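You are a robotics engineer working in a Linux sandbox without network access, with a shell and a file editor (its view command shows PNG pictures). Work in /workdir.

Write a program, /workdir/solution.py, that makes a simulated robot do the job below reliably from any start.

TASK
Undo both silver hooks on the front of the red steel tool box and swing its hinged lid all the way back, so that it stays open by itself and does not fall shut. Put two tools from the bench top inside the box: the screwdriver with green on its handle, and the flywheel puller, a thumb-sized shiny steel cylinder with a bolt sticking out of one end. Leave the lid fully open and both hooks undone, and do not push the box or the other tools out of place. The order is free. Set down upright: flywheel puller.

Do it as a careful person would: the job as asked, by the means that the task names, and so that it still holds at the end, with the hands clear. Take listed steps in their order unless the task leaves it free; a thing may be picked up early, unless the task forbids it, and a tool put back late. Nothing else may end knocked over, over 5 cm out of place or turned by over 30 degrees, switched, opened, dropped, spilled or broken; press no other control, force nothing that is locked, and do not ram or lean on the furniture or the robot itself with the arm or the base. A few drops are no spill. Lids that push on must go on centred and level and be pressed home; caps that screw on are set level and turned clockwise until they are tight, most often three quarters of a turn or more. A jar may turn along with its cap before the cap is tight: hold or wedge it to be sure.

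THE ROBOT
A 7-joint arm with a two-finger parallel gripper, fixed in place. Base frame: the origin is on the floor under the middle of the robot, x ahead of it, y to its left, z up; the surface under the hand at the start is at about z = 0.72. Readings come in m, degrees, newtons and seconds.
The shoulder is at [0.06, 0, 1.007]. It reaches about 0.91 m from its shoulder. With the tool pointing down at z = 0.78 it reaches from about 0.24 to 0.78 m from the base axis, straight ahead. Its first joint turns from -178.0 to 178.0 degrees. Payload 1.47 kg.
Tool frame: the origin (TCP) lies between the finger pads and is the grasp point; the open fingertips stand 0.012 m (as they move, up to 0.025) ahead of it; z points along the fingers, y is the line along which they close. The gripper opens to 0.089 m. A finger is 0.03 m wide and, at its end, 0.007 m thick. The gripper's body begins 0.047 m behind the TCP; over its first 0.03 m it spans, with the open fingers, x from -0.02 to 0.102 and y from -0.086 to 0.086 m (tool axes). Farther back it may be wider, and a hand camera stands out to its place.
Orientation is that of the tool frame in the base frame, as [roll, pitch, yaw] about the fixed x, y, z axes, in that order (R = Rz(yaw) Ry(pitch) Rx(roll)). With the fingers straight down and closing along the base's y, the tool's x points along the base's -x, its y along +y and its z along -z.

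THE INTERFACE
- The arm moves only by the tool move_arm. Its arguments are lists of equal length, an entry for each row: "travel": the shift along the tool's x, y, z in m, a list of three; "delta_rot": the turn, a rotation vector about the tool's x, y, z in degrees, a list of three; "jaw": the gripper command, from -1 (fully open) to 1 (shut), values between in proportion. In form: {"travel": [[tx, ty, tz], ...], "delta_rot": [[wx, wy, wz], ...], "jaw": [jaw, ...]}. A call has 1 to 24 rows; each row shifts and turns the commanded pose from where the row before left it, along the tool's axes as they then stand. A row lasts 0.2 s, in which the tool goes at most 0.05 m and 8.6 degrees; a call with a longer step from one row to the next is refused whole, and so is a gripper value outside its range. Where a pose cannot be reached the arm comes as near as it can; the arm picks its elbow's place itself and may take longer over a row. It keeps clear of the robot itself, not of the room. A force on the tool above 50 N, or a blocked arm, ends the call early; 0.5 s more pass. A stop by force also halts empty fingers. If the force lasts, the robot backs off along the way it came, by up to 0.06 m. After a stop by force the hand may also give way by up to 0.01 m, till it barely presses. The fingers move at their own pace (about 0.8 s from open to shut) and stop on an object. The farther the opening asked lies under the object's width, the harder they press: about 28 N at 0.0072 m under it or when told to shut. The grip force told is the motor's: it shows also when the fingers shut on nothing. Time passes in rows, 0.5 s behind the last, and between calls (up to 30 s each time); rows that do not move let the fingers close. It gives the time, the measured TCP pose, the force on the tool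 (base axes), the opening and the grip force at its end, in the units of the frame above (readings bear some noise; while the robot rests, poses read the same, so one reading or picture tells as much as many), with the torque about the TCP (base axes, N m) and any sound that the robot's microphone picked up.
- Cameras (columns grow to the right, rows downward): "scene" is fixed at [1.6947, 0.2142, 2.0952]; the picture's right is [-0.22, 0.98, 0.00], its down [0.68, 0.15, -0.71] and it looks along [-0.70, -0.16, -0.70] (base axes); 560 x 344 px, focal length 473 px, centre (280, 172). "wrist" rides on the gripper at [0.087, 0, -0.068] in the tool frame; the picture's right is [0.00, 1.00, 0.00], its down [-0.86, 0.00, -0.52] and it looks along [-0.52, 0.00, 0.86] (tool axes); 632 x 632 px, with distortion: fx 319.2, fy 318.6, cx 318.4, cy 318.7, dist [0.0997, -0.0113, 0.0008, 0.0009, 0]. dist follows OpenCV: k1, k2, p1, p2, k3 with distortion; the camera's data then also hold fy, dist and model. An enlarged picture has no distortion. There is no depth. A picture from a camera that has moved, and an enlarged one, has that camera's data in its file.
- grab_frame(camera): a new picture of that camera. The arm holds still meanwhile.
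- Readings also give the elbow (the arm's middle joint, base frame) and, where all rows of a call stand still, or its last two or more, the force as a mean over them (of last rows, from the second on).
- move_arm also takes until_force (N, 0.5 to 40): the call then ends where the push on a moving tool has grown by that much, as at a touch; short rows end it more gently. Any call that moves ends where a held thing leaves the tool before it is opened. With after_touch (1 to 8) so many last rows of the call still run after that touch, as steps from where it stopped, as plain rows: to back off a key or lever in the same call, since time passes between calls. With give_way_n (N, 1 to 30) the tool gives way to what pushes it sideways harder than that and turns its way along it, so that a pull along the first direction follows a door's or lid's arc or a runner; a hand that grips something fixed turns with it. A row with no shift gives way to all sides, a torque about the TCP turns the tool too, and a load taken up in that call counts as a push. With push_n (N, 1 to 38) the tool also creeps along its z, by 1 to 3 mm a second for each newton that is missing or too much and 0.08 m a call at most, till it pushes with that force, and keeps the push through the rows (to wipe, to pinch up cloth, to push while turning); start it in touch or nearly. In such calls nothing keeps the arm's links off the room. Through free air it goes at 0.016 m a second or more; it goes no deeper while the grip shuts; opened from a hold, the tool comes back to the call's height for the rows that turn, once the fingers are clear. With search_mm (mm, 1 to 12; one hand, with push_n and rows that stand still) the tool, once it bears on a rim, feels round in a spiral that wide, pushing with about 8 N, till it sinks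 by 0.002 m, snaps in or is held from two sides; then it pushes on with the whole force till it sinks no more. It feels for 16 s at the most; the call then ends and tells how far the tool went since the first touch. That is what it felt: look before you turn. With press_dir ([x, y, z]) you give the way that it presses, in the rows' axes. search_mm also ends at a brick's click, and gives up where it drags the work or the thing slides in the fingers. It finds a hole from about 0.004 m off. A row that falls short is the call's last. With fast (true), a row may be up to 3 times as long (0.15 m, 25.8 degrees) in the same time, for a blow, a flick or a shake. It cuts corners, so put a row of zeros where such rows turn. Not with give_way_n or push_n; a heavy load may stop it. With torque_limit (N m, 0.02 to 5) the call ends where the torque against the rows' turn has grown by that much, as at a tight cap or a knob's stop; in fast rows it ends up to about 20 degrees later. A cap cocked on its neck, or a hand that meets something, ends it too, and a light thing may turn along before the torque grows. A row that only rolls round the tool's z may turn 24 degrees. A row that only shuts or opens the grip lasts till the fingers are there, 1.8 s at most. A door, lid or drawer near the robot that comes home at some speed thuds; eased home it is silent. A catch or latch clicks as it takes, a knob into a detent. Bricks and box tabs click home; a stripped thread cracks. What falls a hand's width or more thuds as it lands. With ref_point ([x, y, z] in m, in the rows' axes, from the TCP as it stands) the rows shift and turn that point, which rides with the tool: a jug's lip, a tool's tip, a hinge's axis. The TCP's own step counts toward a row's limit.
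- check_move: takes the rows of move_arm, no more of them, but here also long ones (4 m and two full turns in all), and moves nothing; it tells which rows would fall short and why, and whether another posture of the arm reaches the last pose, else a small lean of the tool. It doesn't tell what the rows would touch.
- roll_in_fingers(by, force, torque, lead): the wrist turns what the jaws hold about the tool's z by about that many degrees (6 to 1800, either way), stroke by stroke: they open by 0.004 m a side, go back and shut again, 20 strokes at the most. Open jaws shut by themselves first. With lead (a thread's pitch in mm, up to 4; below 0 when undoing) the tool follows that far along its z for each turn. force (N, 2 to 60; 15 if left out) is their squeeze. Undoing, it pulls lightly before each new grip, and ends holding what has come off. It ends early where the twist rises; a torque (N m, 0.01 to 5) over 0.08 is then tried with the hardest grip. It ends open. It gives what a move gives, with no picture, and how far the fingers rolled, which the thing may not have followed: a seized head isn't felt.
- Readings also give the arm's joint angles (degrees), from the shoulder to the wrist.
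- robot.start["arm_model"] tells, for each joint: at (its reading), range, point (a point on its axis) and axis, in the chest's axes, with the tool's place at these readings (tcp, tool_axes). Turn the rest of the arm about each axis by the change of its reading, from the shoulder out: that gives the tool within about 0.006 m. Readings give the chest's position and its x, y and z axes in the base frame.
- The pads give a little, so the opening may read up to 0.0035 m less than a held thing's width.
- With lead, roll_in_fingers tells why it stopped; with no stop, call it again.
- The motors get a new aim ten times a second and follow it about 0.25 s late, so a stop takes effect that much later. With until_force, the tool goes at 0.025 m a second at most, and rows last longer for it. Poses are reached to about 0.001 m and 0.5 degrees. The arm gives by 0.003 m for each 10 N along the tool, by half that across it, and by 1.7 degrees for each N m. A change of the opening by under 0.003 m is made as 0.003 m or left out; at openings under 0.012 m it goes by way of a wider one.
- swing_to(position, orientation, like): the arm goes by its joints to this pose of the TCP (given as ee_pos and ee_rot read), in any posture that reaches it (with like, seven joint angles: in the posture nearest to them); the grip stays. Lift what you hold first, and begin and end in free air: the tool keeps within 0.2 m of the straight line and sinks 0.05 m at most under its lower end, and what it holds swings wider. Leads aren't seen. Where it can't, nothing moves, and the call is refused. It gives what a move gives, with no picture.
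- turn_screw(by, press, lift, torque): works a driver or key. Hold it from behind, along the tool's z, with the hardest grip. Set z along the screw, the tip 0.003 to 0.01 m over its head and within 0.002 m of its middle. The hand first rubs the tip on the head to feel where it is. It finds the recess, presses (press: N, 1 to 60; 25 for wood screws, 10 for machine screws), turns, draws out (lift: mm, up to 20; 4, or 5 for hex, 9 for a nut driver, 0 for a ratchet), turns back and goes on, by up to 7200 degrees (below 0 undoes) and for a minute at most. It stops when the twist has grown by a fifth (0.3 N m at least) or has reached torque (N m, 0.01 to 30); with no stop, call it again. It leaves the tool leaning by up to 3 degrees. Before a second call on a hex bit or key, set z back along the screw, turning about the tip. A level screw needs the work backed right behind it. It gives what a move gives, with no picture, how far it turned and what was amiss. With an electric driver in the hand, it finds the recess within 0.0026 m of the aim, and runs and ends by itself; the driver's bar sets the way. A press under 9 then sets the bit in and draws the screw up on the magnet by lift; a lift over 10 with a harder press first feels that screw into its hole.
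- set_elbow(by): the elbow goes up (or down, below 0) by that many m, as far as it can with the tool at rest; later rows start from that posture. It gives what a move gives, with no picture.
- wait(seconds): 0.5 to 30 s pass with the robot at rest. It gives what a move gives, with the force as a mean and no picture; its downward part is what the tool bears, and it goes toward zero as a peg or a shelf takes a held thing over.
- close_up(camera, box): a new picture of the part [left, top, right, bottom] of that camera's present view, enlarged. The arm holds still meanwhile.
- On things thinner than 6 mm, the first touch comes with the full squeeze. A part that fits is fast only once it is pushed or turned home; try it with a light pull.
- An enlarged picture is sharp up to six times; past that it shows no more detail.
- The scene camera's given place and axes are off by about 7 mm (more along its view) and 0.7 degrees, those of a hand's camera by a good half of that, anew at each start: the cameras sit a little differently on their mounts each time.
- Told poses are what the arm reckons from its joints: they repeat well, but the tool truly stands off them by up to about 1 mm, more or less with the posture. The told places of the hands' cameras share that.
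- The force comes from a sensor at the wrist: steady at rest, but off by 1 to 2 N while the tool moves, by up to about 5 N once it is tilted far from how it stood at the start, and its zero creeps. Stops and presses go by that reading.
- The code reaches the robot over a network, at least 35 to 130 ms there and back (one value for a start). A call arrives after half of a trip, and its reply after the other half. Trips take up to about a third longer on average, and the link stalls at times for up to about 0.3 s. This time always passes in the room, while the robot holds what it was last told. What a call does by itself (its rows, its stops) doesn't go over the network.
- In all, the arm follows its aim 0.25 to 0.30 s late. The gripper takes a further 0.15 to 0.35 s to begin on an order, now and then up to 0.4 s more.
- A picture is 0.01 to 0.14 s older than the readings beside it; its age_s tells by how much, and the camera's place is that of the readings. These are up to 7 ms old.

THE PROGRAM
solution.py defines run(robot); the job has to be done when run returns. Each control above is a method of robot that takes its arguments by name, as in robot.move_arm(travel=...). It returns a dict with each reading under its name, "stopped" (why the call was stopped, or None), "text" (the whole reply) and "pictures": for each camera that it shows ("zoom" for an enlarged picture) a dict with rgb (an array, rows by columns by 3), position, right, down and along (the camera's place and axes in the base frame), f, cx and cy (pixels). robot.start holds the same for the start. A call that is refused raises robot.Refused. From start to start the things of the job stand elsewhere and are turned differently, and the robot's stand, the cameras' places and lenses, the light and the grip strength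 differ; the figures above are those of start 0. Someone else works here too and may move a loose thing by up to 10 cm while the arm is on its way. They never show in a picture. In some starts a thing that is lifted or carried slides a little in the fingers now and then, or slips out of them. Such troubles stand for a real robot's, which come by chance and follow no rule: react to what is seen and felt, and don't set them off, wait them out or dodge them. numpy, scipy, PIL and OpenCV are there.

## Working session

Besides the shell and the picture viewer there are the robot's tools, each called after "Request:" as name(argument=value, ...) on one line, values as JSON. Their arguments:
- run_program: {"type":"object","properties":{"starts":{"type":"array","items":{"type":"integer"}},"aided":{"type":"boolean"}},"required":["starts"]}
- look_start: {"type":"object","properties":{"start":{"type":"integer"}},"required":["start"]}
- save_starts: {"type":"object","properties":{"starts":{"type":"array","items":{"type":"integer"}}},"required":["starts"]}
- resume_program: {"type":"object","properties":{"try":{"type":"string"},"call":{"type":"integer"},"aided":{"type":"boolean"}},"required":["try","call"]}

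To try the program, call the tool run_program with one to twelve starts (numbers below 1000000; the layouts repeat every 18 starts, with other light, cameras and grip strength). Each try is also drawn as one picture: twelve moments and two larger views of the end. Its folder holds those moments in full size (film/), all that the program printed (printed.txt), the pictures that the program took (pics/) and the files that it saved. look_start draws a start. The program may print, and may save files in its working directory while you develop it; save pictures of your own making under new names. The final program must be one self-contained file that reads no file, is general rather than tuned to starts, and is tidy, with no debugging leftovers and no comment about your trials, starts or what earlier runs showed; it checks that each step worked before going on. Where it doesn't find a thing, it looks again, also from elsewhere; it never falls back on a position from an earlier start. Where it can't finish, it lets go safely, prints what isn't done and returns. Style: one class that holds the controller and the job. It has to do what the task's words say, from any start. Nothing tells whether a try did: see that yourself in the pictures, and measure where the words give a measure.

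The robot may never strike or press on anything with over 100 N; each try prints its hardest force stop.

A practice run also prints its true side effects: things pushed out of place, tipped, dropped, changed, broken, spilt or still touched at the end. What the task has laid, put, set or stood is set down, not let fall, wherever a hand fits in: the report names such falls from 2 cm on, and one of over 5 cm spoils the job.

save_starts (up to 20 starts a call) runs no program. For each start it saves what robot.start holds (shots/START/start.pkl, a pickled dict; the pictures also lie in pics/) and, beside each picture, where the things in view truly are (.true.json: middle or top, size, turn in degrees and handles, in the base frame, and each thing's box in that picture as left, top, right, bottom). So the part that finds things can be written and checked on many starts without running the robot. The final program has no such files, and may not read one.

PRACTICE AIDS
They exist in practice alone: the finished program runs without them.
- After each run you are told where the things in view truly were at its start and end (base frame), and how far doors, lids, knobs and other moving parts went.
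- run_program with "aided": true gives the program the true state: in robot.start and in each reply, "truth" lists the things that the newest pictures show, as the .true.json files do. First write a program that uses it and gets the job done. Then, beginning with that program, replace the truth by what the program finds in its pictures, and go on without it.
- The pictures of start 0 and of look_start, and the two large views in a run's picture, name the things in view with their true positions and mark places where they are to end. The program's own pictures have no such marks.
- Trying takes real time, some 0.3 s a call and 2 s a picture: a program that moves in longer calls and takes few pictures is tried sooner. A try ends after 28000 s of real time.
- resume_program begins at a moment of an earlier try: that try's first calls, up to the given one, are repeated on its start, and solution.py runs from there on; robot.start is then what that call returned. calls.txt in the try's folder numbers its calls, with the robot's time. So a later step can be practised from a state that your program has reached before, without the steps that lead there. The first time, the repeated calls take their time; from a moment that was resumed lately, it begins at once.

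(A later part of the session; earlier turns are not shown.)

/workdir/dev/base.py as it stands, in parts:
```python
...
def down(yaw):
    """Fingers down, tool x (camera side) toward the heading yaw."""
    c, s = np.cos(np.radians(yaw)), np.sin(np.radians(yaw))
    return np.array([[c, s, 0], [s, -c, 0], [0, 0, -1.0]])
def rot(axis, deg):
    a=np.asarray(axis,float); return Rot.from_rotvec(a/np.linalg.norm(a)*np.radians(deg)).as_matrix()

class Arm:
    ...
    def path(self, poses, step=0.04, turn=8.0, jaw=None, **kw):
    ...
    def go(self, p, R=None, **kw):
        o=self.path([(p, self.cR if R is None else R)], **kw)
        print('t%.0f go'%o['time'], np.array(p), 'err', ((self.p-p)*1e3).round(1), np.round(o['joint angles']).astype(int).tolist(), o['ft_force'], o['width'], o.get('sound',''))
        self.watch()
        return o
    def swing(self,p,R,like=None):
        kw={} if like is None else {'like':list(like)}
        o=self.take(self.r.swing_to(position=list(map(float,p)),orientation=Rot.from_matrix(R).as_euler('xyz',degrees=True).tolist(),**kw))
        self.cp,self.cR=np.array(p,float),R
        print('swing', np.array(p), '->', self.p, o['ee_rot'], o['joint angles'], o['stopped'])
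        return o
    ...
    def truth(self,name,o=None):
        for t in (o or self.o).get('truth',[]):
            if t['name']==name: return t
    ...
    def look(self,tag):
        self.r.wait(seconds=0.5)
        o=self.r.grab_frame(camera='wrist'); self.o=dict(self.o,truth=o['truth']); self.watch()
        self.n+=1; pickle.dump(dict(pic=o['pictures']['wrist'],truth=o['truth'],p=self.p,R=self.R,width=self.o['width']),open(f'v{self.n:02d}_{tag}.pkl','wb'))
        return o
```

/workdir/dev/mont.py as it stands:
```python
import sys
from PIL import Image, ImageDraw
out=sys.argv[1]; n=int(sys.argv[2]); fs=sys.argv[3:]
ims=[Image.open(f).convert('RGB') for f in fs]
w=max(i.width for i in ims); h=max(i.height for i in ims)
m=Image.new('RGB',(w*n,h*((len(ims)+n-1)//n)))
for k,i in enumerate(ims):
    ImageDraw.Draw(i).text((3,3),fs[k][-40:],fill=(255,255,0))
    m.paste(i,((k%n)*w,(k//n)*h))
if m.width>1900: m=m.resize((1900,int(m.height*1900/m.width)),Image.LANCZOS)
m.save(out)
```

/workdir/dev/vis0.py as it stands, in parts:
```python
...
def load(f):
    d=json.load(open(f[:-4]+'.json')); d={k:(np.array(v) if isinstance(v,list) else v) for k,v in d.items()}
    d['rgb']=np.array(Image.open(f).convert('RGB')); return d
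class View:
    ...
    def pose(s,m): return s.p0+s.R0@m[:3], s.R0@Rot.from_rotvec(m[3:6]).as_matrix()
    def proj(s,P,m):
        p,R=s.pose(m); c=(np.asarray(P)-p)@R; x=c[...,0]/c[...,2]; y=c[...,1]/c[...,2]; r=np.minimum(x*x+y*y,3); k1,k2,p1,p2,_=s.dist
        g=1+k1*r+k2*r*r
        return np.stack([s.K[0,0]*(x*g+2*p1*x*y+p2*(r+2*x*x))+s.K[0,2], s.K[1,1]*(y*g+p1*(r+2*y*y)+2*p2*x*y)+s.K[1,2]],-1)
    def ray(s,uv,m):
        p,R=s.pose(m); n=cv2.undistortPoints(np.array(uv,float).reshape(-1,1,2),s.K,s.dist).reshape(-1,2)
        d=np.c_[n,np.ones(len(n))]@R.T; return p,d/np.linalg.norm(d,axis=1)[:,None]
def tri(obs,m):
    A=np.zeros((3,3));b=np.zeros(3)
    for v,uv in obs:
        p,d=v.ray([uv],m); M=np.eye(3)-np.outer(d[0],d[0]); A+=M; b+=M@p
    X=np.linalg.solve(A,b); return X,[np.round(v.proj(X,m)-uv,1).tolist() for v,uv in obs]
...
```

```bash
cd /workdir; for s in 0 1 2 3 5 7 8 9 10 11 12 13; do echo == $s; grep -E "TRUTH (flat|fly)" runs/007_start$s/printed.txt | awk '{print $2}' | uniq -c | tr '\n' ' '; echo; grep -E "TRUTH flat" runs/007_start$s/printed.txt | cut -c26-100 | head -9| cut -d't' -f1,4- | tr '\n' ';'; echo;  grep -E "TRUTH fly" runs/007_start$s/printed.txt | cut -c26-100 | head -9| tr '\n' ';'; echo; done | cut -c1-700
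```

```text
== 0
      1 flywheel       9 flat       7 flywheel 
 [ 0.357 -0.503  0.731] -168.0 0 in ; [ 0.357 -0.503  0.782] -167.0 0 in ; [ 0.356 -0.502  0.881] -167.0 0 in ; [ 0.38  -0.29   1.042] -167.0 0 in ; [ 0.42  -0.192  1.041] -90.0 0 in ; [0.571 0.21  1.042] 1.0 0 in ; [0.57  0.21  0.901] 0.0 0 in ; [0.571 0.211 0.762] 0.0 0 in ; [0.571 0.211 0.734] 0.0 0 in ;
[ 0.675 -0.155  0.74 ] 180.0 0 in tool [-0.4051  0.1741  0.4104];[ 0.676 -0.155  0.782] 180.0 0 in tool [-0.0007  0.0004  0.0177];[ 0.675 -0.155  0.842] 180.0 0 in tool [-0.0002 -0.0002  0.0173];[ 0.501 -0.15   1.061] 180.0 0 in tool [-0.0005 -0.0002  0.0173];[0.435 0.21  1.062] 60.0 0 in tool [-0.0005  0.0003  0.0174];[0.435 0.211 0.903] 60.0 0 in tool [-0.0004 -0.0005  0.0171];[0.434 0.21  0.763] 60.0 0 in tool [-0.001  -0.0001  0.0168];[0.435 0.21  0.744] 60.0 0 in tool [-0.0006 -0.0003  0.0167];
== 1
      1 flywheel       9 flat       7 flywheel 
 [ 0.425 -0.533  0.731] -140.0 0 in ; [ 0.424 -0.533  0.782] -140.0 0 in ; [ 0.423 -0.532  0.88 ] -140.0 0 in ; [ 0.388 -0.307  1.043] -140.0 0 in ; [ 0.42  -0.192  1.042] -90.0 0 in ; [0.572 0.16  1.042] 0.0 0 in ; [0.571 0.16  0.901] 0.0 0 in ; [0.571 0.16  0.762] 0.0 1 in ; [0.571 0.16  0.734] 0.0 1 in ;
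[ 0.675 -0.205  0.74 ] 180.0 0 in tool [-0.4537  0.1758  0.4114];[ 0.675 -0.205  0.782] 180.0 0 in tool [-0.0004  0.0002  0.0173];[ 0.675 -0.205  0.843] 180.0 0 in tool [-0.0001  0.0002  0.0168];[ 0.501 -0.151  1.063] 180.0 0 in tool [-0.0013  0.0006  0.0168];[0.434 0.16  1.063] 60.0 1 in tool [-0.0009 -0.0001  0.0165];[0.433 0.16  0.902] 60.0 1 in tool [-0.0014  0.      0.0171];[0.434 0.16  0.764] 60.0 0 in tool [-0.0016 -0.0004  0.016 ];[0.434 0.16  0.744] 60.0 0 in tool [-0.0017  0.0006  0.0157];
== 2
      1 flywheel       9 flat       8 flywheel 
 [ 0.357 -0.474  0.731] -176.0 0 in ; [ 0.357 -0.474  0.782] -176.0 0 in ; [ 0.357 -0.474  0.883] -176.0 0 in ; [ 0.378 -0.282  1.043] -176.0 0 in ; [ 0.42  -0.191  1.042] -90.0 0 in ; [0.572 0.111 1.042] 0.0 0 in ; [0.571 0.111 0.903] 0.0 0 in ; [0.572 0.111 0.762] 0.0 1 in ; [0.571 0.11  0.734] 0.0 1 in ;
[ 0.675 -0.255  0.74 ] 180.0 0 in tool [-0.5042  0.1766  0.4098];[ 0.676 -0.254  0.782] -180.0 0 in tool [-0.0004  0.0011  0.0173];[ 0.676 -0.254  0.842] -180.0 0 in tool [-0.0001  0.0017  0.0172];[ 0.502 -0.15   1.062] -180.0 0 in tool [-0.0006  0.0011  0.0171];[0.434 0.111 1.062] 60.0 0 in tool [-0.0013 -0.0004  0.0174];[0.434 0.111 0.902] 60.0 0 in tool [-0.0011 -0.0005  0.017 ];[0.434 0.11  0.762] 60.0 0 in tool [-0.0013 -0.0005  0.0173];[0.435 0.113 0.745] 60.0 0 in tool [-0.0011 -0.0013  0.0166];[0.434 0.112 0.743] 60.0 0 in tool [-0.0004 -0.004   0.1271];
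== 3
      1 flywheel       9 flat       7 flywheel 
 [ 0.401 -0.534  0.731] -108.0 0 in ; [ 0.401 -0.534  0.782] -107.0 0 in ; [ 0.401 -0.534  0.882] -107.0 0 in ; [ 0.408 -0.319  1.042] -107.0 0 in ; [ 0.421 -0.191  1.042] -89.0 0 in ; [0.571 0.161 1.043] 1.0 0 in ; [0.571 0.161 0.903] 1.0 0 in ; [0.571 0.16  0.762] 1.0 0 in ; [0.571 0.16  0.734] 1.0 0 in ;
[ 0.675 -0.205  0.74 ] 180.0 0 in tool [-0.4548  0.1781  0.4096];[ 0.674 -0.205  0.782] -180.0 0 in tool [-0.0001 -0.0007  0.0176];[ 0.675 -0.205  0.842] 180.0 0 in tool [-0.0003 -0.      0.0174];[ 0.499 -0.15   1.062] 180.0 0 in tool [ 0.0003 -0.0003  0.0172];[0.435 0.16  1.063] 60.0 0 in tool [0.0003 0.0001 0.0172];[0.435 0.161 0.903] 60.0 0 in tool [-0.0007 -0.0003  0.0172];[0.435 0.16  0.764] 60.0 0 in tool [-0.0003 -0.      0.0165];[0.435 0.16  0.744] 60.0 0 in tool [0.     0.     0.0164];
== 5
      1 flywheel       9 flat       7 flywheel 
 [ 0.4   -0.363  0.731] -142.0 0 in ; [ 0.399 -0.362  0.782] -142.0 0 in ; [ 0.399 -0.362  0.882] -142.0 0 in ; [ 0.388 -0.305  1.042] -142.0 0 in ; [ 0.42  -0.19   1.042] -90.0 0 in ; [0.572 0.21  1.043] 0.0 0 in ; [0.571 0.21  0.903] 0.0 0 in ; [0.571 0.209 0.762] 0.0 0 in ; [0.571 0.21  0.734] 0.0 0 in ;
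[ 0.675 -0.155  0.74 ] 180.0 0 in tool [-0.4035  0.175   0.411 ];[ 0.675 -0.156  0.783] 180.0 0 in tool [-0.0007 -0.0001  0.0176];[ 0.675 -0.155  0.842] 180.0 0 in tool [-0.0003  0.0002  0.0172];[ 0.499 -0.15   1.062] 180.0 0 in tool [-0.0004 -0.0003  0.017 ];[0.435 0.21  1.063] 60.0 0 in tool [-0.0003  0.0002  0.0168];[0.435 0.21  0.902] 60.0 0 in tool [0.0004 0.0001 0.0171];[0.435 0.209 0.763] 60.0 0 in tool [0.0003 0.0004 0.0171];[0.435 0.21  0.743] 60.0 0 in tool [-0.0003 -0.0004  0.0177];
== 7
      1 flywheel       7 flat 
 [ 0.367 -0.561  0.731] -77.0 0 in ; [ 0.366 -0.561  0.782] -77.0 0 in ; [ 0.367 -0.561  0.882] -77.0 0 in ; [ 0.429 -0.321  1.042] -77.0 0 in ; [ 0.42  -0.191  1.042] -90.0 0 in ; [0.569 0.16  1.043] -180.0 0 in ; [0.569 0.16  0.903] -180.0 0 in ;
[ 0.675 -0.205  0.74 ] 180.0 0 in tool [-0.4544  0.1764  0.4102];
== 8
      1 flywheel       9 flat       8 flywheel 
 [ 0.363 -0.461  0.731] 20.0 0 in ; [ 0.363 -0.461  0.782] 21.0 1 in ; [ 0.362 -0.46   0.882] 21.0 1 in ; [ 0.458 -0.265  1.042] 21.0 1 in ; [ 0.42  -0.109  1.043] 91.0 1 in ; [0.57  0.11  1.042] -179.0 1 in ; [0.57  0.111 0.903] -180.0 1 in ; [0.57  0.11  0.762] -180.0 1 in ; [0.569 0.11  0.734] -180.0 1 in ;
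[ 0.675 -0.255  0.74 ] 180.0 0 in tool [-0.5038  0.1741  0.4126];[ 0.675 -0.255  0.783] -180.0 0 in tool [0.0002 0.     0.0172];[ 0.675 -0.255  0.842] -180.0 0 in tool [0.0002 0.0006 0.0172];[ 0.5   -0.15   1.063] -180.0 0 in tool [-0.0004  0.0002  0.0171];[0.435 0.11  1.063] 60.0 0 in tool [0.0004 0.0004 0.0172];[0.435 0.11  0.903] 60.0 0 in tool [-0.      0.0002  0.0173];[0.435 0.11  0.763] 60.0 0 in tool [ 0.0002 -0.0002  0.0173];[0.435 0.112 0.745] 60.0 0 in tool [ 0.0005 -0.0007  0.0171];[0.435 0.111 0.743] 60.0 0 in tool [-0.0008 -0.003   0.1266];
== 9
      1 flywheel       7 flat 
 [ 0.475 -0.502  0.731] -41.0 0 in ; [ 0.474 -0.502  0.782] -42.0 0 in ; [ 0.474 -0.502  0.882] -42.0 0 in ; [ 0.451 -0.308  1.042] -42.0 0 in ; [ 0.421 -0.109  1.042] 89.0 0 in ; [0.57  0.111 1.042] 180.0 0 in ; [0.569 0.112 0.902] 180.0 0 in ;
[ 0.675 -0.255  0.74 ] 180.0 0 in tool [-0.5056  0.1757  0.4091];
== 10
      1 flywheel       1 flat 
 [ 0.472 -0.519  0.731] 154.0 0 in ;
[ 0.675 -0.205  0.74 ] 180.0 0 in tool [-0.4537  0.1765  0.4105];
== 11
      1 flywheel       9 flat       7 flywheel 
 [ 0.372 -0.541  0.731] 1.0 0 in ; [ 0.372 -0.541  0.782] 0.0 1 in ; [ 0.371 -0.541  0.883] 0.0 0 in ; [ 0.462 -0.279  1.042] 0.0 0 in ; [ 0.421 -0.108  1.042] 89.0 0 in ; [0.569 0.161 1.042] 179.0 1 in ; [0.569 0.161 0.902] 179.0 1 in ; [0.569 0.161 0.762] 179.0 1 in ; [0.569 0.161 0.734] 179.0 1 in ;
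[ 0.675 -0.205  0.74 ] 180.0 0 in tool [-0.4546  0.1737  0.411 ];[ 0.675 -0.205  0.782] 180.0 0 in tool [0.     0.     0.0177];[ 0.675 -0.205  0.842] 180.0 0 in tool [-0.0001  0.0004  0.0175];[ 0.5   -0.149  1.063] 180.0 0 in tool [0.0001 0.0002 0.0175];[0.435 0.161 1.063] 60.0 1 in tool [-0.0003 -0.0005  0.0173];[0.435 0.161 0.902] 60.0 1 in tool [-0.0004 -0.0004  0.0177];[0.435 0.161 0.763] 60.0 1 in tool [-0.0005 -0.0009  0.017 ];[0.434 0.16  0.744] 60.0 0 in tool [-0.0005 -0.0002  0.0167];
== 12
      1 flywheel       9 flat       7 flywheel       1 flat       1 flywheel       1 flat 
 [ 0.385 -0.437  0.731] -94.0 0 in ; [ 0.385 -0.437  0.782] -94.0 0 in ; [ 0.385 -0.436  0.882] -94.0 0 in ; [ 0.416 -0.321  1.043] -94.0 0 in ; [ 0.419 -0.19   1.042] -90.0 0 in ; [0.62  0.11  1.043] 0.0 1 in ; [0.621 0.109 0.903] 0.0 0 in ; [0.621 0.109 0.762] 0.0 0 in ; [0.621 0.109 0.734] 0.0 0 in ;
[ 0.725 -0.255  0.74 ] 180.0 0 in tool [-0.5053  0.2261  0.4086];[ 0.725 -0.255  0.783] 180.0 0 in tool [0.0003 0.     0.0169];[ 0.724 -0.255  0.842] 180.0 0 in tool [ 0.0006 -0.0003  0.0171];[ 0.5   -0.149  1.063] -180.0 0 in tool [0.0009 0.     0.017 ];[0.486 0.11  1.062] 60.0 0 in tool [0.0003 0.0004 0.0176];[0.486 0.11  0.902] 60.0 0 in tool [ 0.0003 -0.0003  0.0175];[0.485 0.11  0.763] 60.0 0 in tool [ 0.0004 -0.0001  0.0171];[0.485 0.111 0.746] 60.0 0 in tool [0.0001 0.0003 0.0169];[0.485 0.111 0.743] 60.0 0 in tool [ 0.     -0.0029  0.1273];
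== 13
      1 flywheel       9 flat       7 flywheel 
 [ 0.479 -0.355  0.731] 176.0 0 in ; [ 0.478 -0.355  0.782] 176.0 0 in ; [ 0.479 -0.355  0.882] 176.0 0 in ; [ 0.379 -0.277  1.043] 176.0 0 in ; [ 0.42  -0.192  1.042] -90.0 0 in ; [0.572 0.161 1.043] 0.0 0 in ; [0.572 0.161 0.903] 0.0 1 in ; [0.571 0.16  0.763] 0.0 1 in ; [0.571 0.16  0.734] 0.0 1 in ;
[ 0.675 -0.205  0.74 ] 180.0 0 in tool [-0.4545  0.1785  0.4096];[ 0.675 -0.205  0.782] -180.0 0 in tool [-0.0001  0.0002  0.0172];[ 0.675 -0.205  0.842] 180.0 0 in tool [0.0002 0.0005 0.0171];[ 0.5   -0.15   1.063] -180.0 0 in tool [-0.0002  0.0004  0.017 ];[0.434 0.16  1.062] 60.0 0 in tool [-0.001  -0.0003  0.0169];[0.434 0.161 0.903] 60.0 0 in tool [-0.0008 -0.0004  0.0166];[0.434 0.16  0.763] 60.0 0 in tool [-0.0012  0.      0.0175];[0.434 0.16  0.744] 60.0 0 in tool [-0.001  -0.0005  0.0164];
```

```bash
cd /workdir; grep -h -B1 -A6 "^dev" runs/007_start7/printed.txt | cut -c1-200 | tail -12; grep -h "^dev" runs/007_start9/printed.txt; cat > dev/e6.py <<'E'
def run(robot):
    a=Arm(robot)
    B=np.array(a.truth('tool box lid')['pivot'])-[0,-0.083,0.109]
    a.swing([0.5,0.25,1.15],down(90),[30,20,0,90,0,70,-60])
    def zoom(P,half,tag):
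        o=a.look(tag); c=o['pictures']['wrist']; d=np.array(P)-c['position']
        u=c['cx']+c['f']*(d@c['right'])/(d@c['along']); v=c['cy']+c['f']*(d@c['down'])/(d@c['along'])
        z=robot.close_up(camera='wrist',box=[int(u-half),int(v-half),int(u+half),int(v+half)])
        pickle.dump(z['pictures']['zoom'],open('z_%s.pkl'%tag,'wb'))
    a.go(B+[0,0.17,0.20],rot([1,0,0],-15)@down(90)); zoom(B+[.11,.09,.1],60,'hook')
    a.go(B+[0,0.15,0.16],rot([1,0,0],-25)@down(90)); zoom(B+[.11,.09,.1],60,'hook2')
    a.go([0.5,0.25,1.1],down(90))
    a.go([0.5,-0.15,1.0],down(90)); a.look('x')
    G=np.array(a.truth('flywheel puller')['centre'])
    a.go(G+[0,0,0.15],down(120)); zoom(G+[0,0,.02],60,'p0')
    a.go(G+[-0.03,0.052,0.07],down(120)); zoom(G+[0,0,.02],70,'p1')
    R=down(150)@rot([0,1,0],-30)
    a.go(G+[0,0,.03]-R@[0,0,.06]+[0,0,.02],R); zoom(G+[0,0,.02],80,'p2')
    a.go([0.45,-0.25,1.0],down(90)); a.look('y')
    t=a.truth('flat screwdriver'); G=np.array(t['centre']); h=t['yaw']%180-90
    a.go(G+down(h)@[-.06,0,-.14],down(h)); zoom(G,150,'s0')
    print(t)
E
cat dev/base.py dev/e6.py > solution.py
```

```text
   TRUTH flat screwdriver [0.569 0.16  0.903] -180.0 0 in tool [-0.0411 -0.0004  0.0175]
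dev 0.05761637247407547 [ 51.  28. -43.  95.  21.  65.   3.]
Traceback (most recent call last):
  File "solution.py", line 173, in run
dev 0.20465571169550814 [ 38.  22. -31.  99.  13.  62.   3.]
```

Request:
run_program(starts=[5], aided=true)

```text
start 5: the program ran to its end; ended at 39 s after 32 calls; force stops 0; side effects: tool box lid was not taken as far as it goes; picture: runs/008_start5/film.png
truly, at the start (base frame, m): left tool box hook middle [0.667, 0.3, 0.833], turned to 0.0 degrees (shut 0.0, open 90.0); right tool box hook middle [0.433, 0.3, 0.833], turned to 0.0 degrees (shut 0.0, open 90.0); tool box lid middle [0.55, 0.212, 0.856], turned to -0.0 degrees (shut 0.0, open 100.0); flywheel puller middle [0.675, -0.155, 0.74], turned 180.0 degrees; flat screwdriver middle [0.4, -0.363, 0.731], turned -142.0 degrees; pliers middle [0.432, -0.017, 0.728], turned 70.0 degrees; small ring spanner middle [0.467, -0.049, 0.724], turned 67.0 degrees; long ring spanner middle [0.482, -0.077, 0.724], turned 66.0 degrees
truly, at the end (base frame, m): left tool box hook middle [0.667, 0.3, 0.833], turned to 0.0 degrees (shut 0.0, open 90.0); right tool box hook middle [0.433, 0.3, 0.833], turned to 0.0 degrees (shut 0.0, open 90.0); tool box lid middle [0.55, 0.212, 0.856], turned to -0.0 degrees (shut 0.0, open 100.0); flywheel puller middle [0.675, -0.155, 0.74], turned 180.0 degrees; flat screwdriver middle [0.4, -0.363, 0.731], turned -142.0 degrees; long t-spanner middle [0.592, -0.125, 0.727], turned 155.0 degrees; long ring spanner middle [0.482, -0.077, 0.724], turned 66.0 degrees; small ring spanner middle [0.467, -0.049, 0.724], turned 67.0 degrees; short t-spanner middle [0.614, -0.132, 0.73], turned 153.0 degrees;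 pliers middle [0.432, -0.017, 0.728], turned 70.0 degrees
truly, parts that move: left tool box hook turns from 0 (shut) to 90 (open) degrees: 0 at the start, 0 to 0 on the way, 0 at the end; right tool box hook turns from 0 (shut) to 90 (open) degrees: 0 at the start, 0 to 0 on the way, 0 at the end; tool box lid turns from 0 (shut) to 100 (open) degrees: -0 at the start, -0 to -0 on the way, -0 at the end; puller bolt turns from 0 (shut) to 1440 (open) degrees: 0 at the start, 0 to 0 on the way, 0 at the end; puller spindle slides from 0 (shut) to 6 (open) mm: 0 at the start, 0 to 0 on the way, 0 at the end; breather hose tip turns from -70 (shut) to 70 (open) degrees: -0 at the start, -0 to -0 on the way, -0 at the end
swing [0.5  0.25 1.15] -> [0.5005 0.2507 1.1498] [179.9, 0.2, 90.1] [24.8, 8.9, 5.7, 76.0, -1.1, 95.2, -59.8] None
t8 go [0.55 0.38 0.92] err [-0.1 -0.6  0.7] [40, 42, 3, 64, -13, 85, -45] [0.0, -0.1, 0.1] 0.0888 
   TRUTH flywheel puller [ 0.675 -0.155  0.74 ] 180.0 0 in tool [-0.4687  0.1255  0.3138]
   TRUTH flat screwdriver [ 0.4   -0.363  0.731] -142.0 0 in tool [-0.6676 -0.1493  0.3764]
   TRUTH steel tool box [0.55  0.21  0.775] 180.0 0 in tool [-0.1256  0.0001  0.1848]
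t11 go [0.55 0.36 0.88] err [-0.3 -0.2 -0.1] [43, 48, 1, 61, -18, 89, -43] [0.4, 0.0, 0.0] 0.0888 
t14 go [0.5  0.25 1.1 ] err [-0.4 -0.2 -0.3] [27, 6, 2, 88, 0, 86, -60] [-0.1, -0.3, 0.0] 0.0888 
t18 go [ 0.5  -0.15  1.  ] err [-0.3  0.2  0. ] [4, -2, -22, 114, -1, 68, -108] [0.1, 0.0, 0.2] 0.0888 
t22 go [ 0.675 -0.155  0.89 ] err [ 0.  -0.6  0.3] [-1, 37, -18, 79, 12, 66, -141] [0.0, 0.4, 0.1] 0.0888 
t25 go [ 0.645 -0.103  0.81 ] err [-0.1  0.1  0. ] [5, 35, -17, 96, 13, 50, -138] [-0.1, 0.1, -0.1] 0.0888 
t28 go [ 0.649 -0.14   0.842] err [ 0.7 -0.7  1.2] [10, 24, -24, 122, -7, 7, -152] [0.3, 0.3, 0.2] 0.0888 
t32 go [ 0.45 -0.25  1.  ] err [-0.7 -0.2 -0.6] [5, -3, -37, 114, -2, 68, -121] [0.5, 0.1, 0.1] 0.0888 
t38 go [ 0.3631 -0.3157  0.871 ] err [ 0.2 -0.6 -0.8] [-6, 2, -40, 132, 2, 46, 4] [0.2, 0.1, 0.4] 0.0888 
{'name': 'flat screwdriver', 'centre': [0.4, -0.363, 0.731], 'size': [0.184, 0.024, 0.022], 'yaw': -142.0, 'tilt': 0, 'foot_top_z': [0.72, 0.742], 'handles': [[0.44, -0.331, 0.73]]}
```

```bash
cd /workdir; ls runs/008_start5; python3 - <<'E'
import pickle,glob
from PIL import Image
for f in sorted(glob.glob('runs/008_start5/z_*.pkl')):
    d=pickle.load(open(f,'rb')); print(f,d['rgb'].shape,{k:v for k,v in d.items() if k!='rgb'})
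    Image.fromarray(d['rgb']).save('/tmp/v/'+f.split('/')[-1][:-4]+'.png')
E
python3 dev/mont.py /tmp/m.png 3 /tmp/v/z_*.png
```

```text
calls.txt
film
film.png
pics
printed.txt
solution.py
v01_hook.pkl
v02_hook2.pkl
v03_x.pkl
v04_p0.pkl
v05_p1.pkl
v06_p2.pkl
v07_y.pkl
v08_s0.pkl
z_hook.pkl
z_hook2.pkl
z_p0.pkl
z_p1.pkl
z_p2.pkl
z_s0.pkl
runs/008_start5/z_hook.pkl (632, 632, 3) {'position': array([0.5496, 0.4798, 0.9641]), 'right': array([ 1.0e+00, -2.0e-04,  2.3e-03]), 'down': array([-0.0018, -0.6927,  0.7213]), 'along': array([ 0.0014, -0.7213, -0.6927]), 'f': 1702.6, 'cx': -471.5, 'cy': 167.7, 'age_s': 0.022}
runs/008_start5/z_hook2.pkl (632, 632, 3) {'position': array([0.5498, 0.4661, 0.9058]), 'right': array([ 1.0e+00, -2.0e-04,  4.5e-03]), 'down': array([-0.0039, -0.5599,  0.8285]), 'along': array([ 0.0025, -0.8285, -0.5599]), 'f': 1716.9, 'cx': -651.1, 'cy': 125.8, 'age_s': 0.041}
runs/008_start5/z_p0.pkl (632, 632, 3) {'position': array([ 0.6315, -0.0811,  0.9587]), 'right': array([0.8649, 0.502 , 0.0017]), 'down': array([ 0.4285, -0.7401,  0.5184]), 'along': array([ 0.2614, -0.4476, -0.8551]), 'f': 1687.6, 'cx': 318.3, 'cy': 549.9, 'age_s': 0.043}
runs/008_start5/z_p1.pkl (632, 632, 3) {'position': array([ 0.6017, -0.0294,  0.8788]), 'right': array([0.8648, 0.502 , 0.0017]), 'down': array([ 0.4285, -0.7401,  0.5183]), 'along': array([ 0.2616, -0.4475, -0.8552]), 'f': 1450.2, 'cx': 318.0, 'cy': -182.0, 'age_s': 0.014}
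runs/008_start5/z_p2.pkl (632, 632, 3) {'position': array([ 0.5547, -0.0875,  0.8582]), 'right': array([0.4991, 0.8665, 0.0027]), 'down': array([ 0.4154, -0.2419,  0.8769]), 'along': array([ 0.7605, -0.4365, -0.4807]), 'f': 1270.1, 'cx': 309.9, 'cy': 463.4, 'age_s': 0.037}
runs/008_start5/z_s0.pkl (632, 632, 3) {'position': array([ 0.4167, -0.385 ,  0.9385]), 'right': array([-7.885e-01, -6.151e-01, -3.000e-04]), 'down': array([-0.5256,  0.6737,  0.5195]), 'along': array([-0.3194,  0.4097, -0.8545]), 'f': 686.5, 'cx': 319.2, 'cy': 599.8, 'age_s': 0.026}
```

View /tmp/m.png

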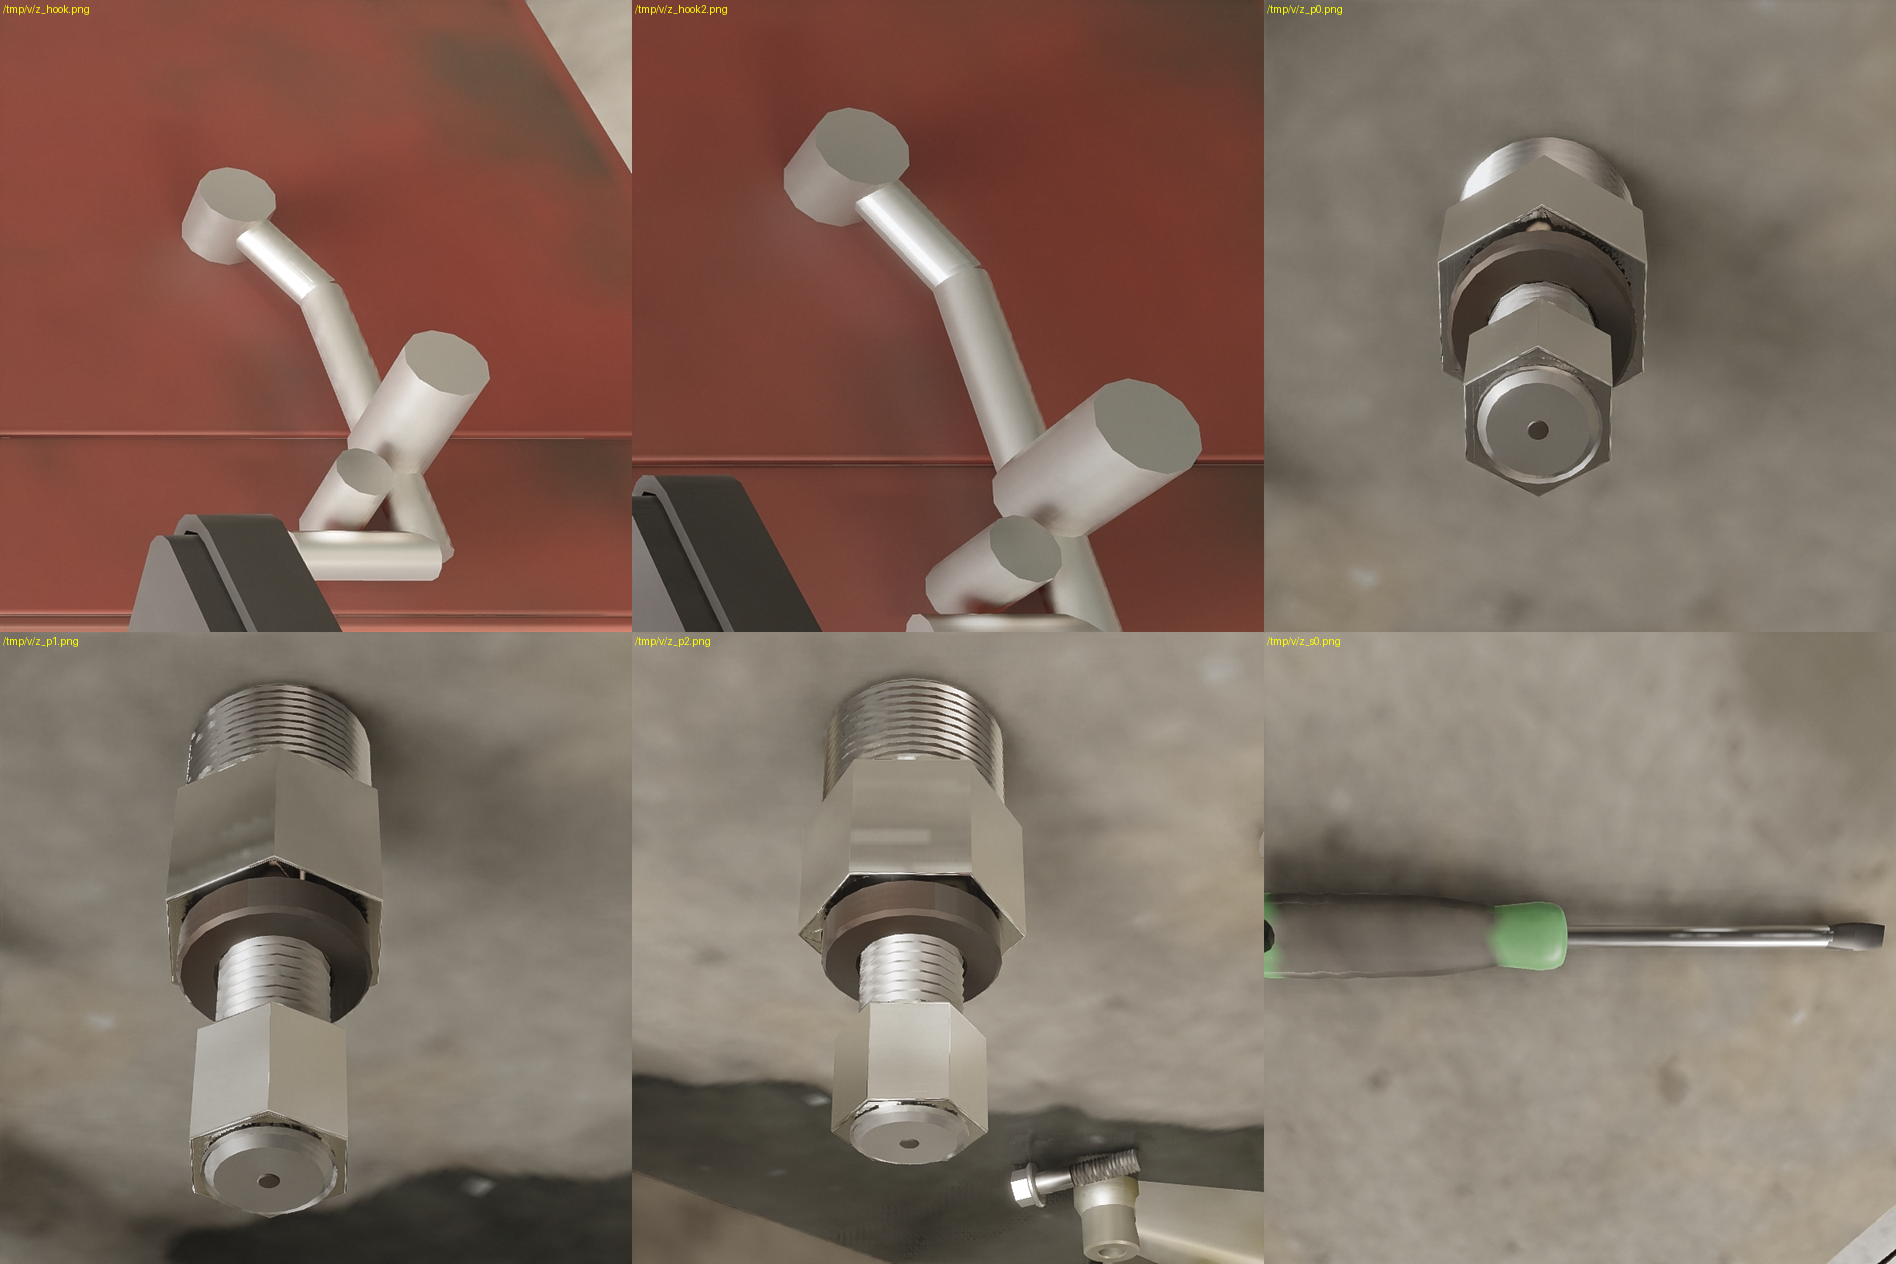

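```bash
cd /workdir; cat > dev/t8.py <<'E'
import sys,pickle
sys.path.insert(0,'dev')
from vis0 import *
m=np.r_[np.array([3.9,-1.4,-3.4])/1e3,np.radians([-0.33,0.33,-0.2])]
V={t:View(pickle.load(open(f'runs/008_start5/z_{t}.pkl','rb'))) for t in 'hook hook2 p0 p1 p2 s0'.split()}
X,e=tri([(V['p0'],(1538-1264,430)),(V['p1'],(268,1181-632)),(V['p2'],(909-632,1143-632))],m); print('top',X,e)
def onaxis(v,uv,r):
    # height of a point at distance r from the axis on the near side
    p,d=v.ray([uv],m); d=d[0]; h=(p-X)[:2]; a=d[:2]@d[:2]; b=h@d[:2]; c=h@h-r*r
    t=(-b-np.sqrt(max(b*b-a*c,0)))/a; return round((p+t*d)[2]-.72,4)
def rad(v,u0,u1,y):
    p,d=v.ray([(u0,y),(u1,y)],m); out=[]
    for k in d:
        h=(p-X)[:2]; t=-(h@k[:2])/(k[:2]@k[:2]); q=p+t*k; out.append((np.linalg.norm((q-X)[:2]).round(4),(q[2]-.72).round(4)))
    return np.array(out).mean(0)
v=V['p2']
for u0,u1,y in ((823,1003,780),(799,1025,936),(822,1001,962),(860,964,980),(832,988,1132),(851,969,1138)): print(rad(v,u0-632,u1-632,y-632))
for y,r in ((680,.0135),(760,.0135),(875,.0135),(882,.012),(906,.012),(935,.0065),(1003,.0085),(1099,.0085)): print(y,r,onaxis(v,(912-632,y-632),r))
B=np.array([.55,.21,.72])
def plane(v,uv,ax,val):
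    p,d=v.ray([uv],m); return p+d[0]*(val-p[ax])/d[0][ax]
v=V['hook']
for n,uv,y in (('pivot',(237,193),.091),('bend',(322,290),.088),('knob',(447,362),.107),('top',(435,553),.088),('pin',(364,472),.095)): print(n,plane(v,uv,1,B[1]+y)-B)
print(tri([(V['hook'],(447,362)),(V['hook2'],(1147-632,427))],m)[0]-B)
v=V['s0']; c=np.array([.4,-.363,.731]); a=np.array([np.cos(np.radians(-142)),np.sin(np.radians(-142)),0])
for uv in ((1280,935),(1492,935),(1566,935),(1830,935),(1885,935),(1300,893),(1300,978),(1540,902),(1540,969),(1700,926),(1700,946)):
    q=plane(v,(uv[0]-1264,uv[1]-632),2,.731)-c; print(uv,(q@a).round(4),np.cross(a,q)[2].round(4))
E
python3 dev/t8.py
```

```text
top [ 0.6751 -0.1559  0.7887] [[-0.3, -0.6], [1.1, -1.3], [-1.0, 1.2]]
[0.0131 0.0102]
[0.0153 0.0382]
[0.012 0.042]
[0.0069 0.0445]
[0.0097 0.0673]
[0.0074 0.068 ]
680 0.0135 0.003
760 0.0135 0.0179
875 0.0135 0.0372
882 0.012 0.0372
906 0.012 0.041
935 0.0065 0.0415
1003 0.0085 0.0533
1099 0.0085 0.0668
pivot [0.1088 0.091  0.0773]
bend [0.1171 0.088  0.0931]
knob [0.1171 0.107  0.1201]
top [0.1175 0.088  0.1352]
pin [0.1086 0.095  0.128 ]
[0.1181 0.1056 0.1189]
(1280, 935) -0.0807 -0.0002
(1492, 935) -0.0208 0.0001
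(1566, 935) 0.0002 0.0002
(1830, 935) 0.075 0.0005
(1885, 935) 0.0906 0.0006
(1300, 893) -0.0728 0.0105
(1300, 978) -0.0775 -0.0118
(1540, 902) -0.007 0.0086
(1540, 969) -0.0074 -0.009
(1700, 926) 0.0379 0.0027
(1700, 946) 0.0384 -0.0026
```

```bash
cd /workdir; cat > dev/t9.py <<'E'
import sys,pickle,glob,time
sys.path.insert(0,'dev')
from vis0 import *
MM={0:[-0.6,0.6,-6.6,0.02,-0.6,0.1],1:[1.4,0.7,-6.2,0.32,0.12,-0.2],2:[-2.3,0.4,-1.9,0.07,-0.34,0.04],3:[2.9,0.4,0.2,0.4,0.12,0.22],5:[3.9,-1.4,-3.4,-0.33,0.33,-0.2],8:[-3,2,-3,-0.14,-0.08,0.19],11:[-2.4,-0.1,-2.7,-0.62,-0.05,0.13],12:[2.8,1.4,0.1,-0.55,0.21,-0.08],13:[1.8,3.3,-6.7,-0.11,0.27,-0.09]}
SIDES=[(.002,.016,.0131),(.019,.036,.0143),(.053,.066,.009),(.044,.05,.0065)]
RIMS=[(0.001,.0131,70),(.0375,.0125,90),(.041,.012,90),(.068,.008,180),(.053,.009,60)]
def field(v,sig):
    f=cv2.GaussianBlur(np.log(v.rgb.astype(np.float32).mean(2)+20),(0,0),.8)
    g=cv2.Sobel(f,-1,1,0)/8+1j*cv2.Sobel(f,-1,0,1)/8
    F=g*g/(abs(g)**2+T**2)
    return cv2.GaussianBlur(F.real,(0,0),sig)+1j*cv2.GaussianBlur(F.imag,(0,0),sig)
def model(p,foot,axis):
    w=p-foot; w-=np.outer(w@axis,axis); w/=np.linalg.norm(w,axis=1)[:,None]; s=np.cross(axis,w)
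    L=[];D=[]
    for a,b,r in SIDES:
        for z in np.linspace(a,b,max(2,int((b-a)/.0035))):
            for k in (-1,1): L.append((z,0,k*r)); D.append((1,0,0))
    for z,r,span in RIMS:
        for t in np.radians(np.arange(-span+10,span,20.)): L.append((z,r*np.cos(t),r*np.sin(t))); D.append((0,-np.sin(t),np.cos(t)))
    M=np.stack([np.broadcast_to(axis,w.shape),w,s],1)
    return foot[:,None]+np.array(L)@M, np.array(D)@M
def score(v,F,m,foot,axis=np.array([0,0,1.])):
    P,D=model(v.pose(m)[0],foot,axis); uv=v.proj(P,m); t=v.proj(P+D*1e-3,m)-uv; t=t[...,0]+1j*t[...,1]
    u,w=uv[...,0],uv[...,1]; ok=((u>1)&(u<630)&(w>1)&((w<365)|((abs(u-318)<100)&(w<550)))).all(1)
    f=map_coordinates(F,[w,u],order=1)
    return np.where(ok,-(f*np.conj(t*t)/abs(t*t)).real.mean(1),np.nan)
if __name__=='__main__':
  for T in (.02,.04):
   for s in MM:
    m=np.r_[np.array(MM[s][:3])/1e3,np.radians(MM[s][3:])]
    D=[pickle.load(open(f,'rb')) for f in sorted(glob.glob(f'runs/007_start{s}/v*_P[012].pkl'))]
    G=np.array([t for t in D[0]['truth'] if t['name']=='flywheel puller'][0]['centre'])
    X,Y=np.meshgrid(np.arange(.3,.9,.003),np.arange(-.55,0.05,.003)); foot=np.c_[X.ravel(),Y.ravel(),X.ravel()*0+.72]
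    t0=time.time(); S=np.array([score(View(d['pic']),field(View(d['pic']),1.2),m,foot) for d in D]); near=np.linalg.norm(foot[:,:2]-G[:2],axis=1)<.012
    out=[]
    for k in ([0],[1],[2],[3],[0,1,2]):
        q=np.nan_to_num(S[k].mean(0)); i=np.argmax(q*near); out.append('%.2f/%.2f %s'%(q[i],q[~near].max(),((foot[i]-G)[:2]*1e3).round().astype(int)))
    print(T,s,' | '.join(out),round(time.time()-t0,1))
E
python3 dev/t9.py
```

```text
0.02 0 0.26/0.42 [0 1] | 0.33/0.21 [0 1] | 0.32/0.20 [0 4] | 0.35/0.25 [0 1] | 0.30/0.10 [0 1] 2.4
0.02 1 0.31/0.30 [0 0] | 0.35/0.18 [0 0] | 0.39/0.21 [0 0] | 0.38/0.25 [0 0] | 0.35/0.10 [0 0] 2.3
0.02 2 0.24/0.53 [-3 -1] | 0.38/0.21 [ 0 -1] | 0.38/0.21 [ 0 -1] | 0.35/0.25 [ 0 -1] | 0.33/0.08 [ 0 -1] 2.3
0.02 3 0.30/0.28 [0 3] | 0.36/0.20 [0 3] | 0.41/0.19 [0 3] | 0.39/0.24 [0 0] | 0.36/0.08 [0 3] 2.2
0.02 5 0.30/0.43 [-3  1] | 0.36/0.20 [0 1] | 0.39/0.20 [0 1] | 0.39/0.26 [ 0 -2] | 0.34/0.08 [0 1] 2.2
0.02 8 0.25/0.45 [0 2] | 0.36/0.19 [ 0 -1] | 0.36/0.22 [ 0 -1] | 0.33/0.24 [0 2] | 0.32/0.08 [ 0 -1] 2.1
0.02 11 0.25/0.31 [0 0] | 0.33/0.19 [0 0] | 0.35/0.20 [0 0] | 0.33/0.24 [ 0 -3] | 0.31/0.10 [0 0] 2.2
0.02 12 0.26/0.44 [-2  2] | 0.33/0.20 [ 1 -1] | 0.40/0.19 [ 1 -1] | 0.41/0.25 [ 1 -1] | 0.32/0.10 [ 1 -1] 2.1
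0.02 13 0.30/0.27 [-3  0] | 0.36/0.19 [-3  0] | 0.43/0.19 [0 0] | 0.35/0.24 [0 0] | 0.35/0.09 [0 0] 2.0
0.04 0 0.22/0.36 [0 1] | 0.27/0.19 [0 1] | 0.27/0.17 [0 4] | 0.28/0.22 [0 1] | 0.25/0.08 [0 1] 2.2
0.04 1 0.27/0.26 [0 0] | 0.30/0.16 [0 0] | 0.34/0.16 [0 0] | 0.33/0.22 [0 0] | 0.30/0.07 [0 0] 2.1
0.04 2 0.20/0.45 [-3 -1] | 0.31/0.18 [ 0 -1] | 0.32/0.18 [ 0 -1] | 0.31/0.22 [ 0 -1] | 0.28/0.07 [ 0 -1] 2.2
0.04 3 0.25/0.24 [0 3] | 0.31/0.17 [0 0] | 0.36/0.17 [0 3] | 0.34/0.21 [0 0] | 0.30/0.07 [0 3] 2.0
0.04 5 0.26/0.38 [-3  1] | 0.30/0.17 [0 1] | 0.34/0.16 [0 1] | 0.34/0.23 [ 0 -2] | 0.29/0.07 [0 1] 2.1
0.04 8 0.22/0.40 [0 2] | 0.32/0.17 [ 0 -1] | 0.32/0.17 [ 0 -1] | 0.29/0.22 [0 2] | 0.28/0.07 [ 0 -1] 2.1
0.04 11 0.22/0.27 [0 0] | 0.28/0.18 [0 0] | 0.31/0.17 [0 0] | 0.28/0.20 [ 0 -3] | 0.27/0.08 [0 0] 2.0
0.04 12 0.23/0.37 [-2  2] | 0.28/0.18 [ 1 -1] | 0.35/0.16 [ 1 -1] | 0.34/0.22 [ 1 -1] | 0.28/0.08 [ 1 -1] 2.2
0.04 13 0.26/0.24 [-3  0] | 0.31/0.16 [0 0] | 0.38/0.16 [0 0] | 0.32/0.21 [0 0] | 0.31/0.08 [0 0] 2.1
```

```bash
cd /workdir; python3 - <<'E'
import json,pickle
for t in json.load(open('shots/5/pics/000_scene.true.json')) if __import__('os').path.exists('shots/5/pics/000_scene.true.json') else []:
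    print(t if not isinstance(t,dict) else {k:t[k] for k in t if k in('name','centre','size','foot_top_z','yaw')})
s=pickle.load(open('shots/5/start.pkl','rb')); print(s.keys()); print(s['arm_model'])
E
ls shots/5 shots/5/pics; grep -h -A12 "short" runs/00[3-6]*/printed.txt | head -30 | cut -c1-400
```

```text
time_s
things
dict_keys(['stopped', 'text', 'time', 'ee_pos', 'ee_rot', 'ft_force', 'wrist_torque', 'width', 'grasp_force', 'joint angles', 'elbow', 'chest position', 'chest axes', 'pictures', 'arm_model'])
{'at': [-78.4, -48.84, 43.26, 111.51, 32.37, 105.6, 143.17], 'range': [[-175.0, 175.0], [-116.0, 118.0], [-175.0, 175.0], [-3.0, 181.0], [-175.0, 175.0], [-95.0, 178.0], [-175.0, 175.0]], 'point': [[0.06, 0.0, 0.0], [0.06, 0.0, 0.0], [0.0156, 0.2161, 0.1929], [0.0559, 0.1987, 0.2216], [0.3305, 0.0441, 0.3767], [0.3305, 0.0441, 0.3767], [0.3912, -0.0016, 0.2797]], 'axis': [[0.0, 0.0, 1.0], [0.9796, 0.2011, 0.0], [-0.1514, 0.7374, 0.6582], [0.6226, 0.5884, -0.5159], [0.7698, -0.579, 0.2687], [0.6012, 0.7991, -0.0002], [-0.0003, 0.0, -1.0]], 'slides': [False, False, False, False, False, False, False], 'tcp': [0.3912, -0.0016, 0.1299], 'tool_axes': [[-1.0, 0.0021, 0.0003], [0.0021, 1.0, 0.0], [-0.0003, 0.0, -1.0]]}
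shots/5:
pics
start.pkl

shots/5/pics:
000_scene.json
000_scene.png
000_scene.true.json
000_wrist.json
000_wrist.png
000_wrist.true.json
{'name': 'short t-spanner', 'centre': [0.614, -0.182, 0.73], 'size': [0.144, 0.192, 0.015], 'yaw': 153.0, 'tilt': 6, 'foot_top_z': [0.713, 0.747]}
[ 0.0044 -0.661  -0.7504]
go [0.45 0.25 1.  ] -> [0.4507 0.2484 1.    ] [-179.9, 0.0, -0.1] [13.9, -2.6, 18.1, 114.3, 1.0, 68.1, 31.8] [-0.1, -0.2, -0.1] 0.0889
go [0.45 0.25 1.  ] -> [0.4501 0.2513 1.    ] [-179.9, 0.0, 89.9] [15.9, -2.3, 16.5, 113.9, 0.8, 68.3, -57.8] [-0.1, -0.1, -0.1] 0.0889
0 0.0439
0.4 0.0259
1 0.0
go [ 0.33 -0.3   1.  ] -> [ 0.3325 -0.2995  1.0022] [179.7, -0.4, -39.7] [-30.6, -14.5, -15.4, 125.8, -4.4, 67.9, -4.3] [0.0, -0.1, 0.0] 0.0
go [ 0.33 -0.3   0.78] -> [ 0.3299 -0.2996  0.7798] [-179.9, 0.3, -40.2] [-30.4, 8.8, -17.1, 142.6, 5.4, 29.4, -11.8] [-0.2, -0.1, 0.0] 0.0
STOP stopped in row 14: the force on the tool changed by as much as was asked; the commanded pose now lies on the row's line, as far along as the tool got
1 0.0 [ 0.3303 -0.2997  0.7446] [0.0, 0.0, 0.2] stopped in row 14: the force on the tool changed by as much as was asked; the commanded pose now lies on the row's line, as far along as the tool got
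go [ 0.33 -0.3   0.76] -> [ 0.3293 -0.3003  0.7592] [-179.9, 0.2, -39.7] [-31.1, 12.4, -16.0, 142.7, 8.1, 25.8, -14.4] [0.1, 0.0, -0.4] 0.0
STOP stopped in row 7: the force on the tool changed by as much as was asked; the commanded pose now lies on the row's line, as far along as the tool got
--
{'name': 'short t-spanner', 'centre': [0.614, -0.182, 0.73], 'size': [0.144, 0.192, 0.015], 'yaw': 153.0, 'tilt': 6, 'foot_top_z': [0.713, 0.747]}
{'name': 'breather hose tip', 'centre': [0.766, -0.566, 1.065], 'moves': 'turns', 'axis': [-0.52, 0.86, 0.0], 'pivot': [0.789, -0.551, 1.058], 'now': -0.0, 'shut_open': [-70.0, 70.0]}
{'name': 'long ring spanner', 'centre': [0.482, -0.127, 0.724], 'size': [0.224, 0.026, 0.008], 'yaw': 66.0, 'tilt': 0, 'foot_top_z': [0.72, 0.728]}
{'name': 'puller spindle', 'centre': [0.675, -0.205, 0.756], 'moves': 'slides', 'axis': [0.0, 0.0, -1.0], 'now': 0.0, 'shut_open': [0.0, 0.006]}
{'name': 'small ring spanner', 'centre': [0.467, -0.099, 0.724], 'size': [0.167, 0.018, 0.008], 'yaw': 67.0, 'tilt': 0, 'foot_top_z': [0.72, 0.728]}
{'name': 'pliers', 'centre': [0.432, -0.067, 0.728], 'size': [0.173, 0.04, 0.016], 'yaw': 70.0, 'tilt': 1, 'foot_top_z': [0.718, 0.737], 'handles': [[0.411, -0.102, 0.727]]}
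```

```bash
cd /workdir; python3 - <<'E'
import json,pickle
for t in json.load(open('shots/5/pics/000_scene.true.json'))['things']:
    print({k:t[k] for k in t if k in('name','centre','size','foot_top_z','yaw')})
E
python3 dev/mont.py /tmp/m.png 2 shots/5/pics/000_scene.png shots/12/pics/000_scene.png runs/008_start5/film/*0[5-6]*.png; ls runs/008_start5/film
```

```text
{'name': 'left tool box hook', 'centre': [0.667, 0.3, 0.833]}
{'name': 'right tool box hook', 'centre': [0.433, 0.3, 0.833]}
{'name': 'tool box lid', 'centre': [0.55, 0.212, 0.856]}
{'name': 'flywheel puller', 'centre': [0.675, -0.155, 0.74], 'size': [0.031, 0.027, 0.041], 'yaw': 180.0, 'foot_top_z': [0.72, 0.761]}
{'name': 'flat screwdriver', 'centre': [0.4, -0.363, 0.731], 'size': [0.184, 0.024, 0.022], 'yaw': -142.0, 'foot_top_z': [0.72, 0.742]}
{'name': 'pliers', 'centre': [0.432, -0.017, 0.728], 'size': [0.173, 0.04, 0.016], 'yaw': 70.0, 'foot_top_z': [0.718, 0.737]}
{'name': 'small ring spanner', 'centre': [0.467, -0.049, 0.724], 'size': [0.167, 0.018, 0.008], 'yaw': 67.0, 'foot_top_z': [0.72, 0.728]}
{'name': 'long ring spanner', 'centre': [0.482, -0.077, 0.724], 'size': [0.224, 0.026, 0.008], 'yaw': 66.0, 'foot_top_z': [0.72, 0.728]}
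00_0s.png
01_8s.png
02_8s.png
03_14s.png
04_22s.png
05_22s.png
06_28s.png
07_28s.png
08_33s.png
09_39s.png
10_39s.png
11_39s.png
```

View /workdir/runs/008_start5/film.png

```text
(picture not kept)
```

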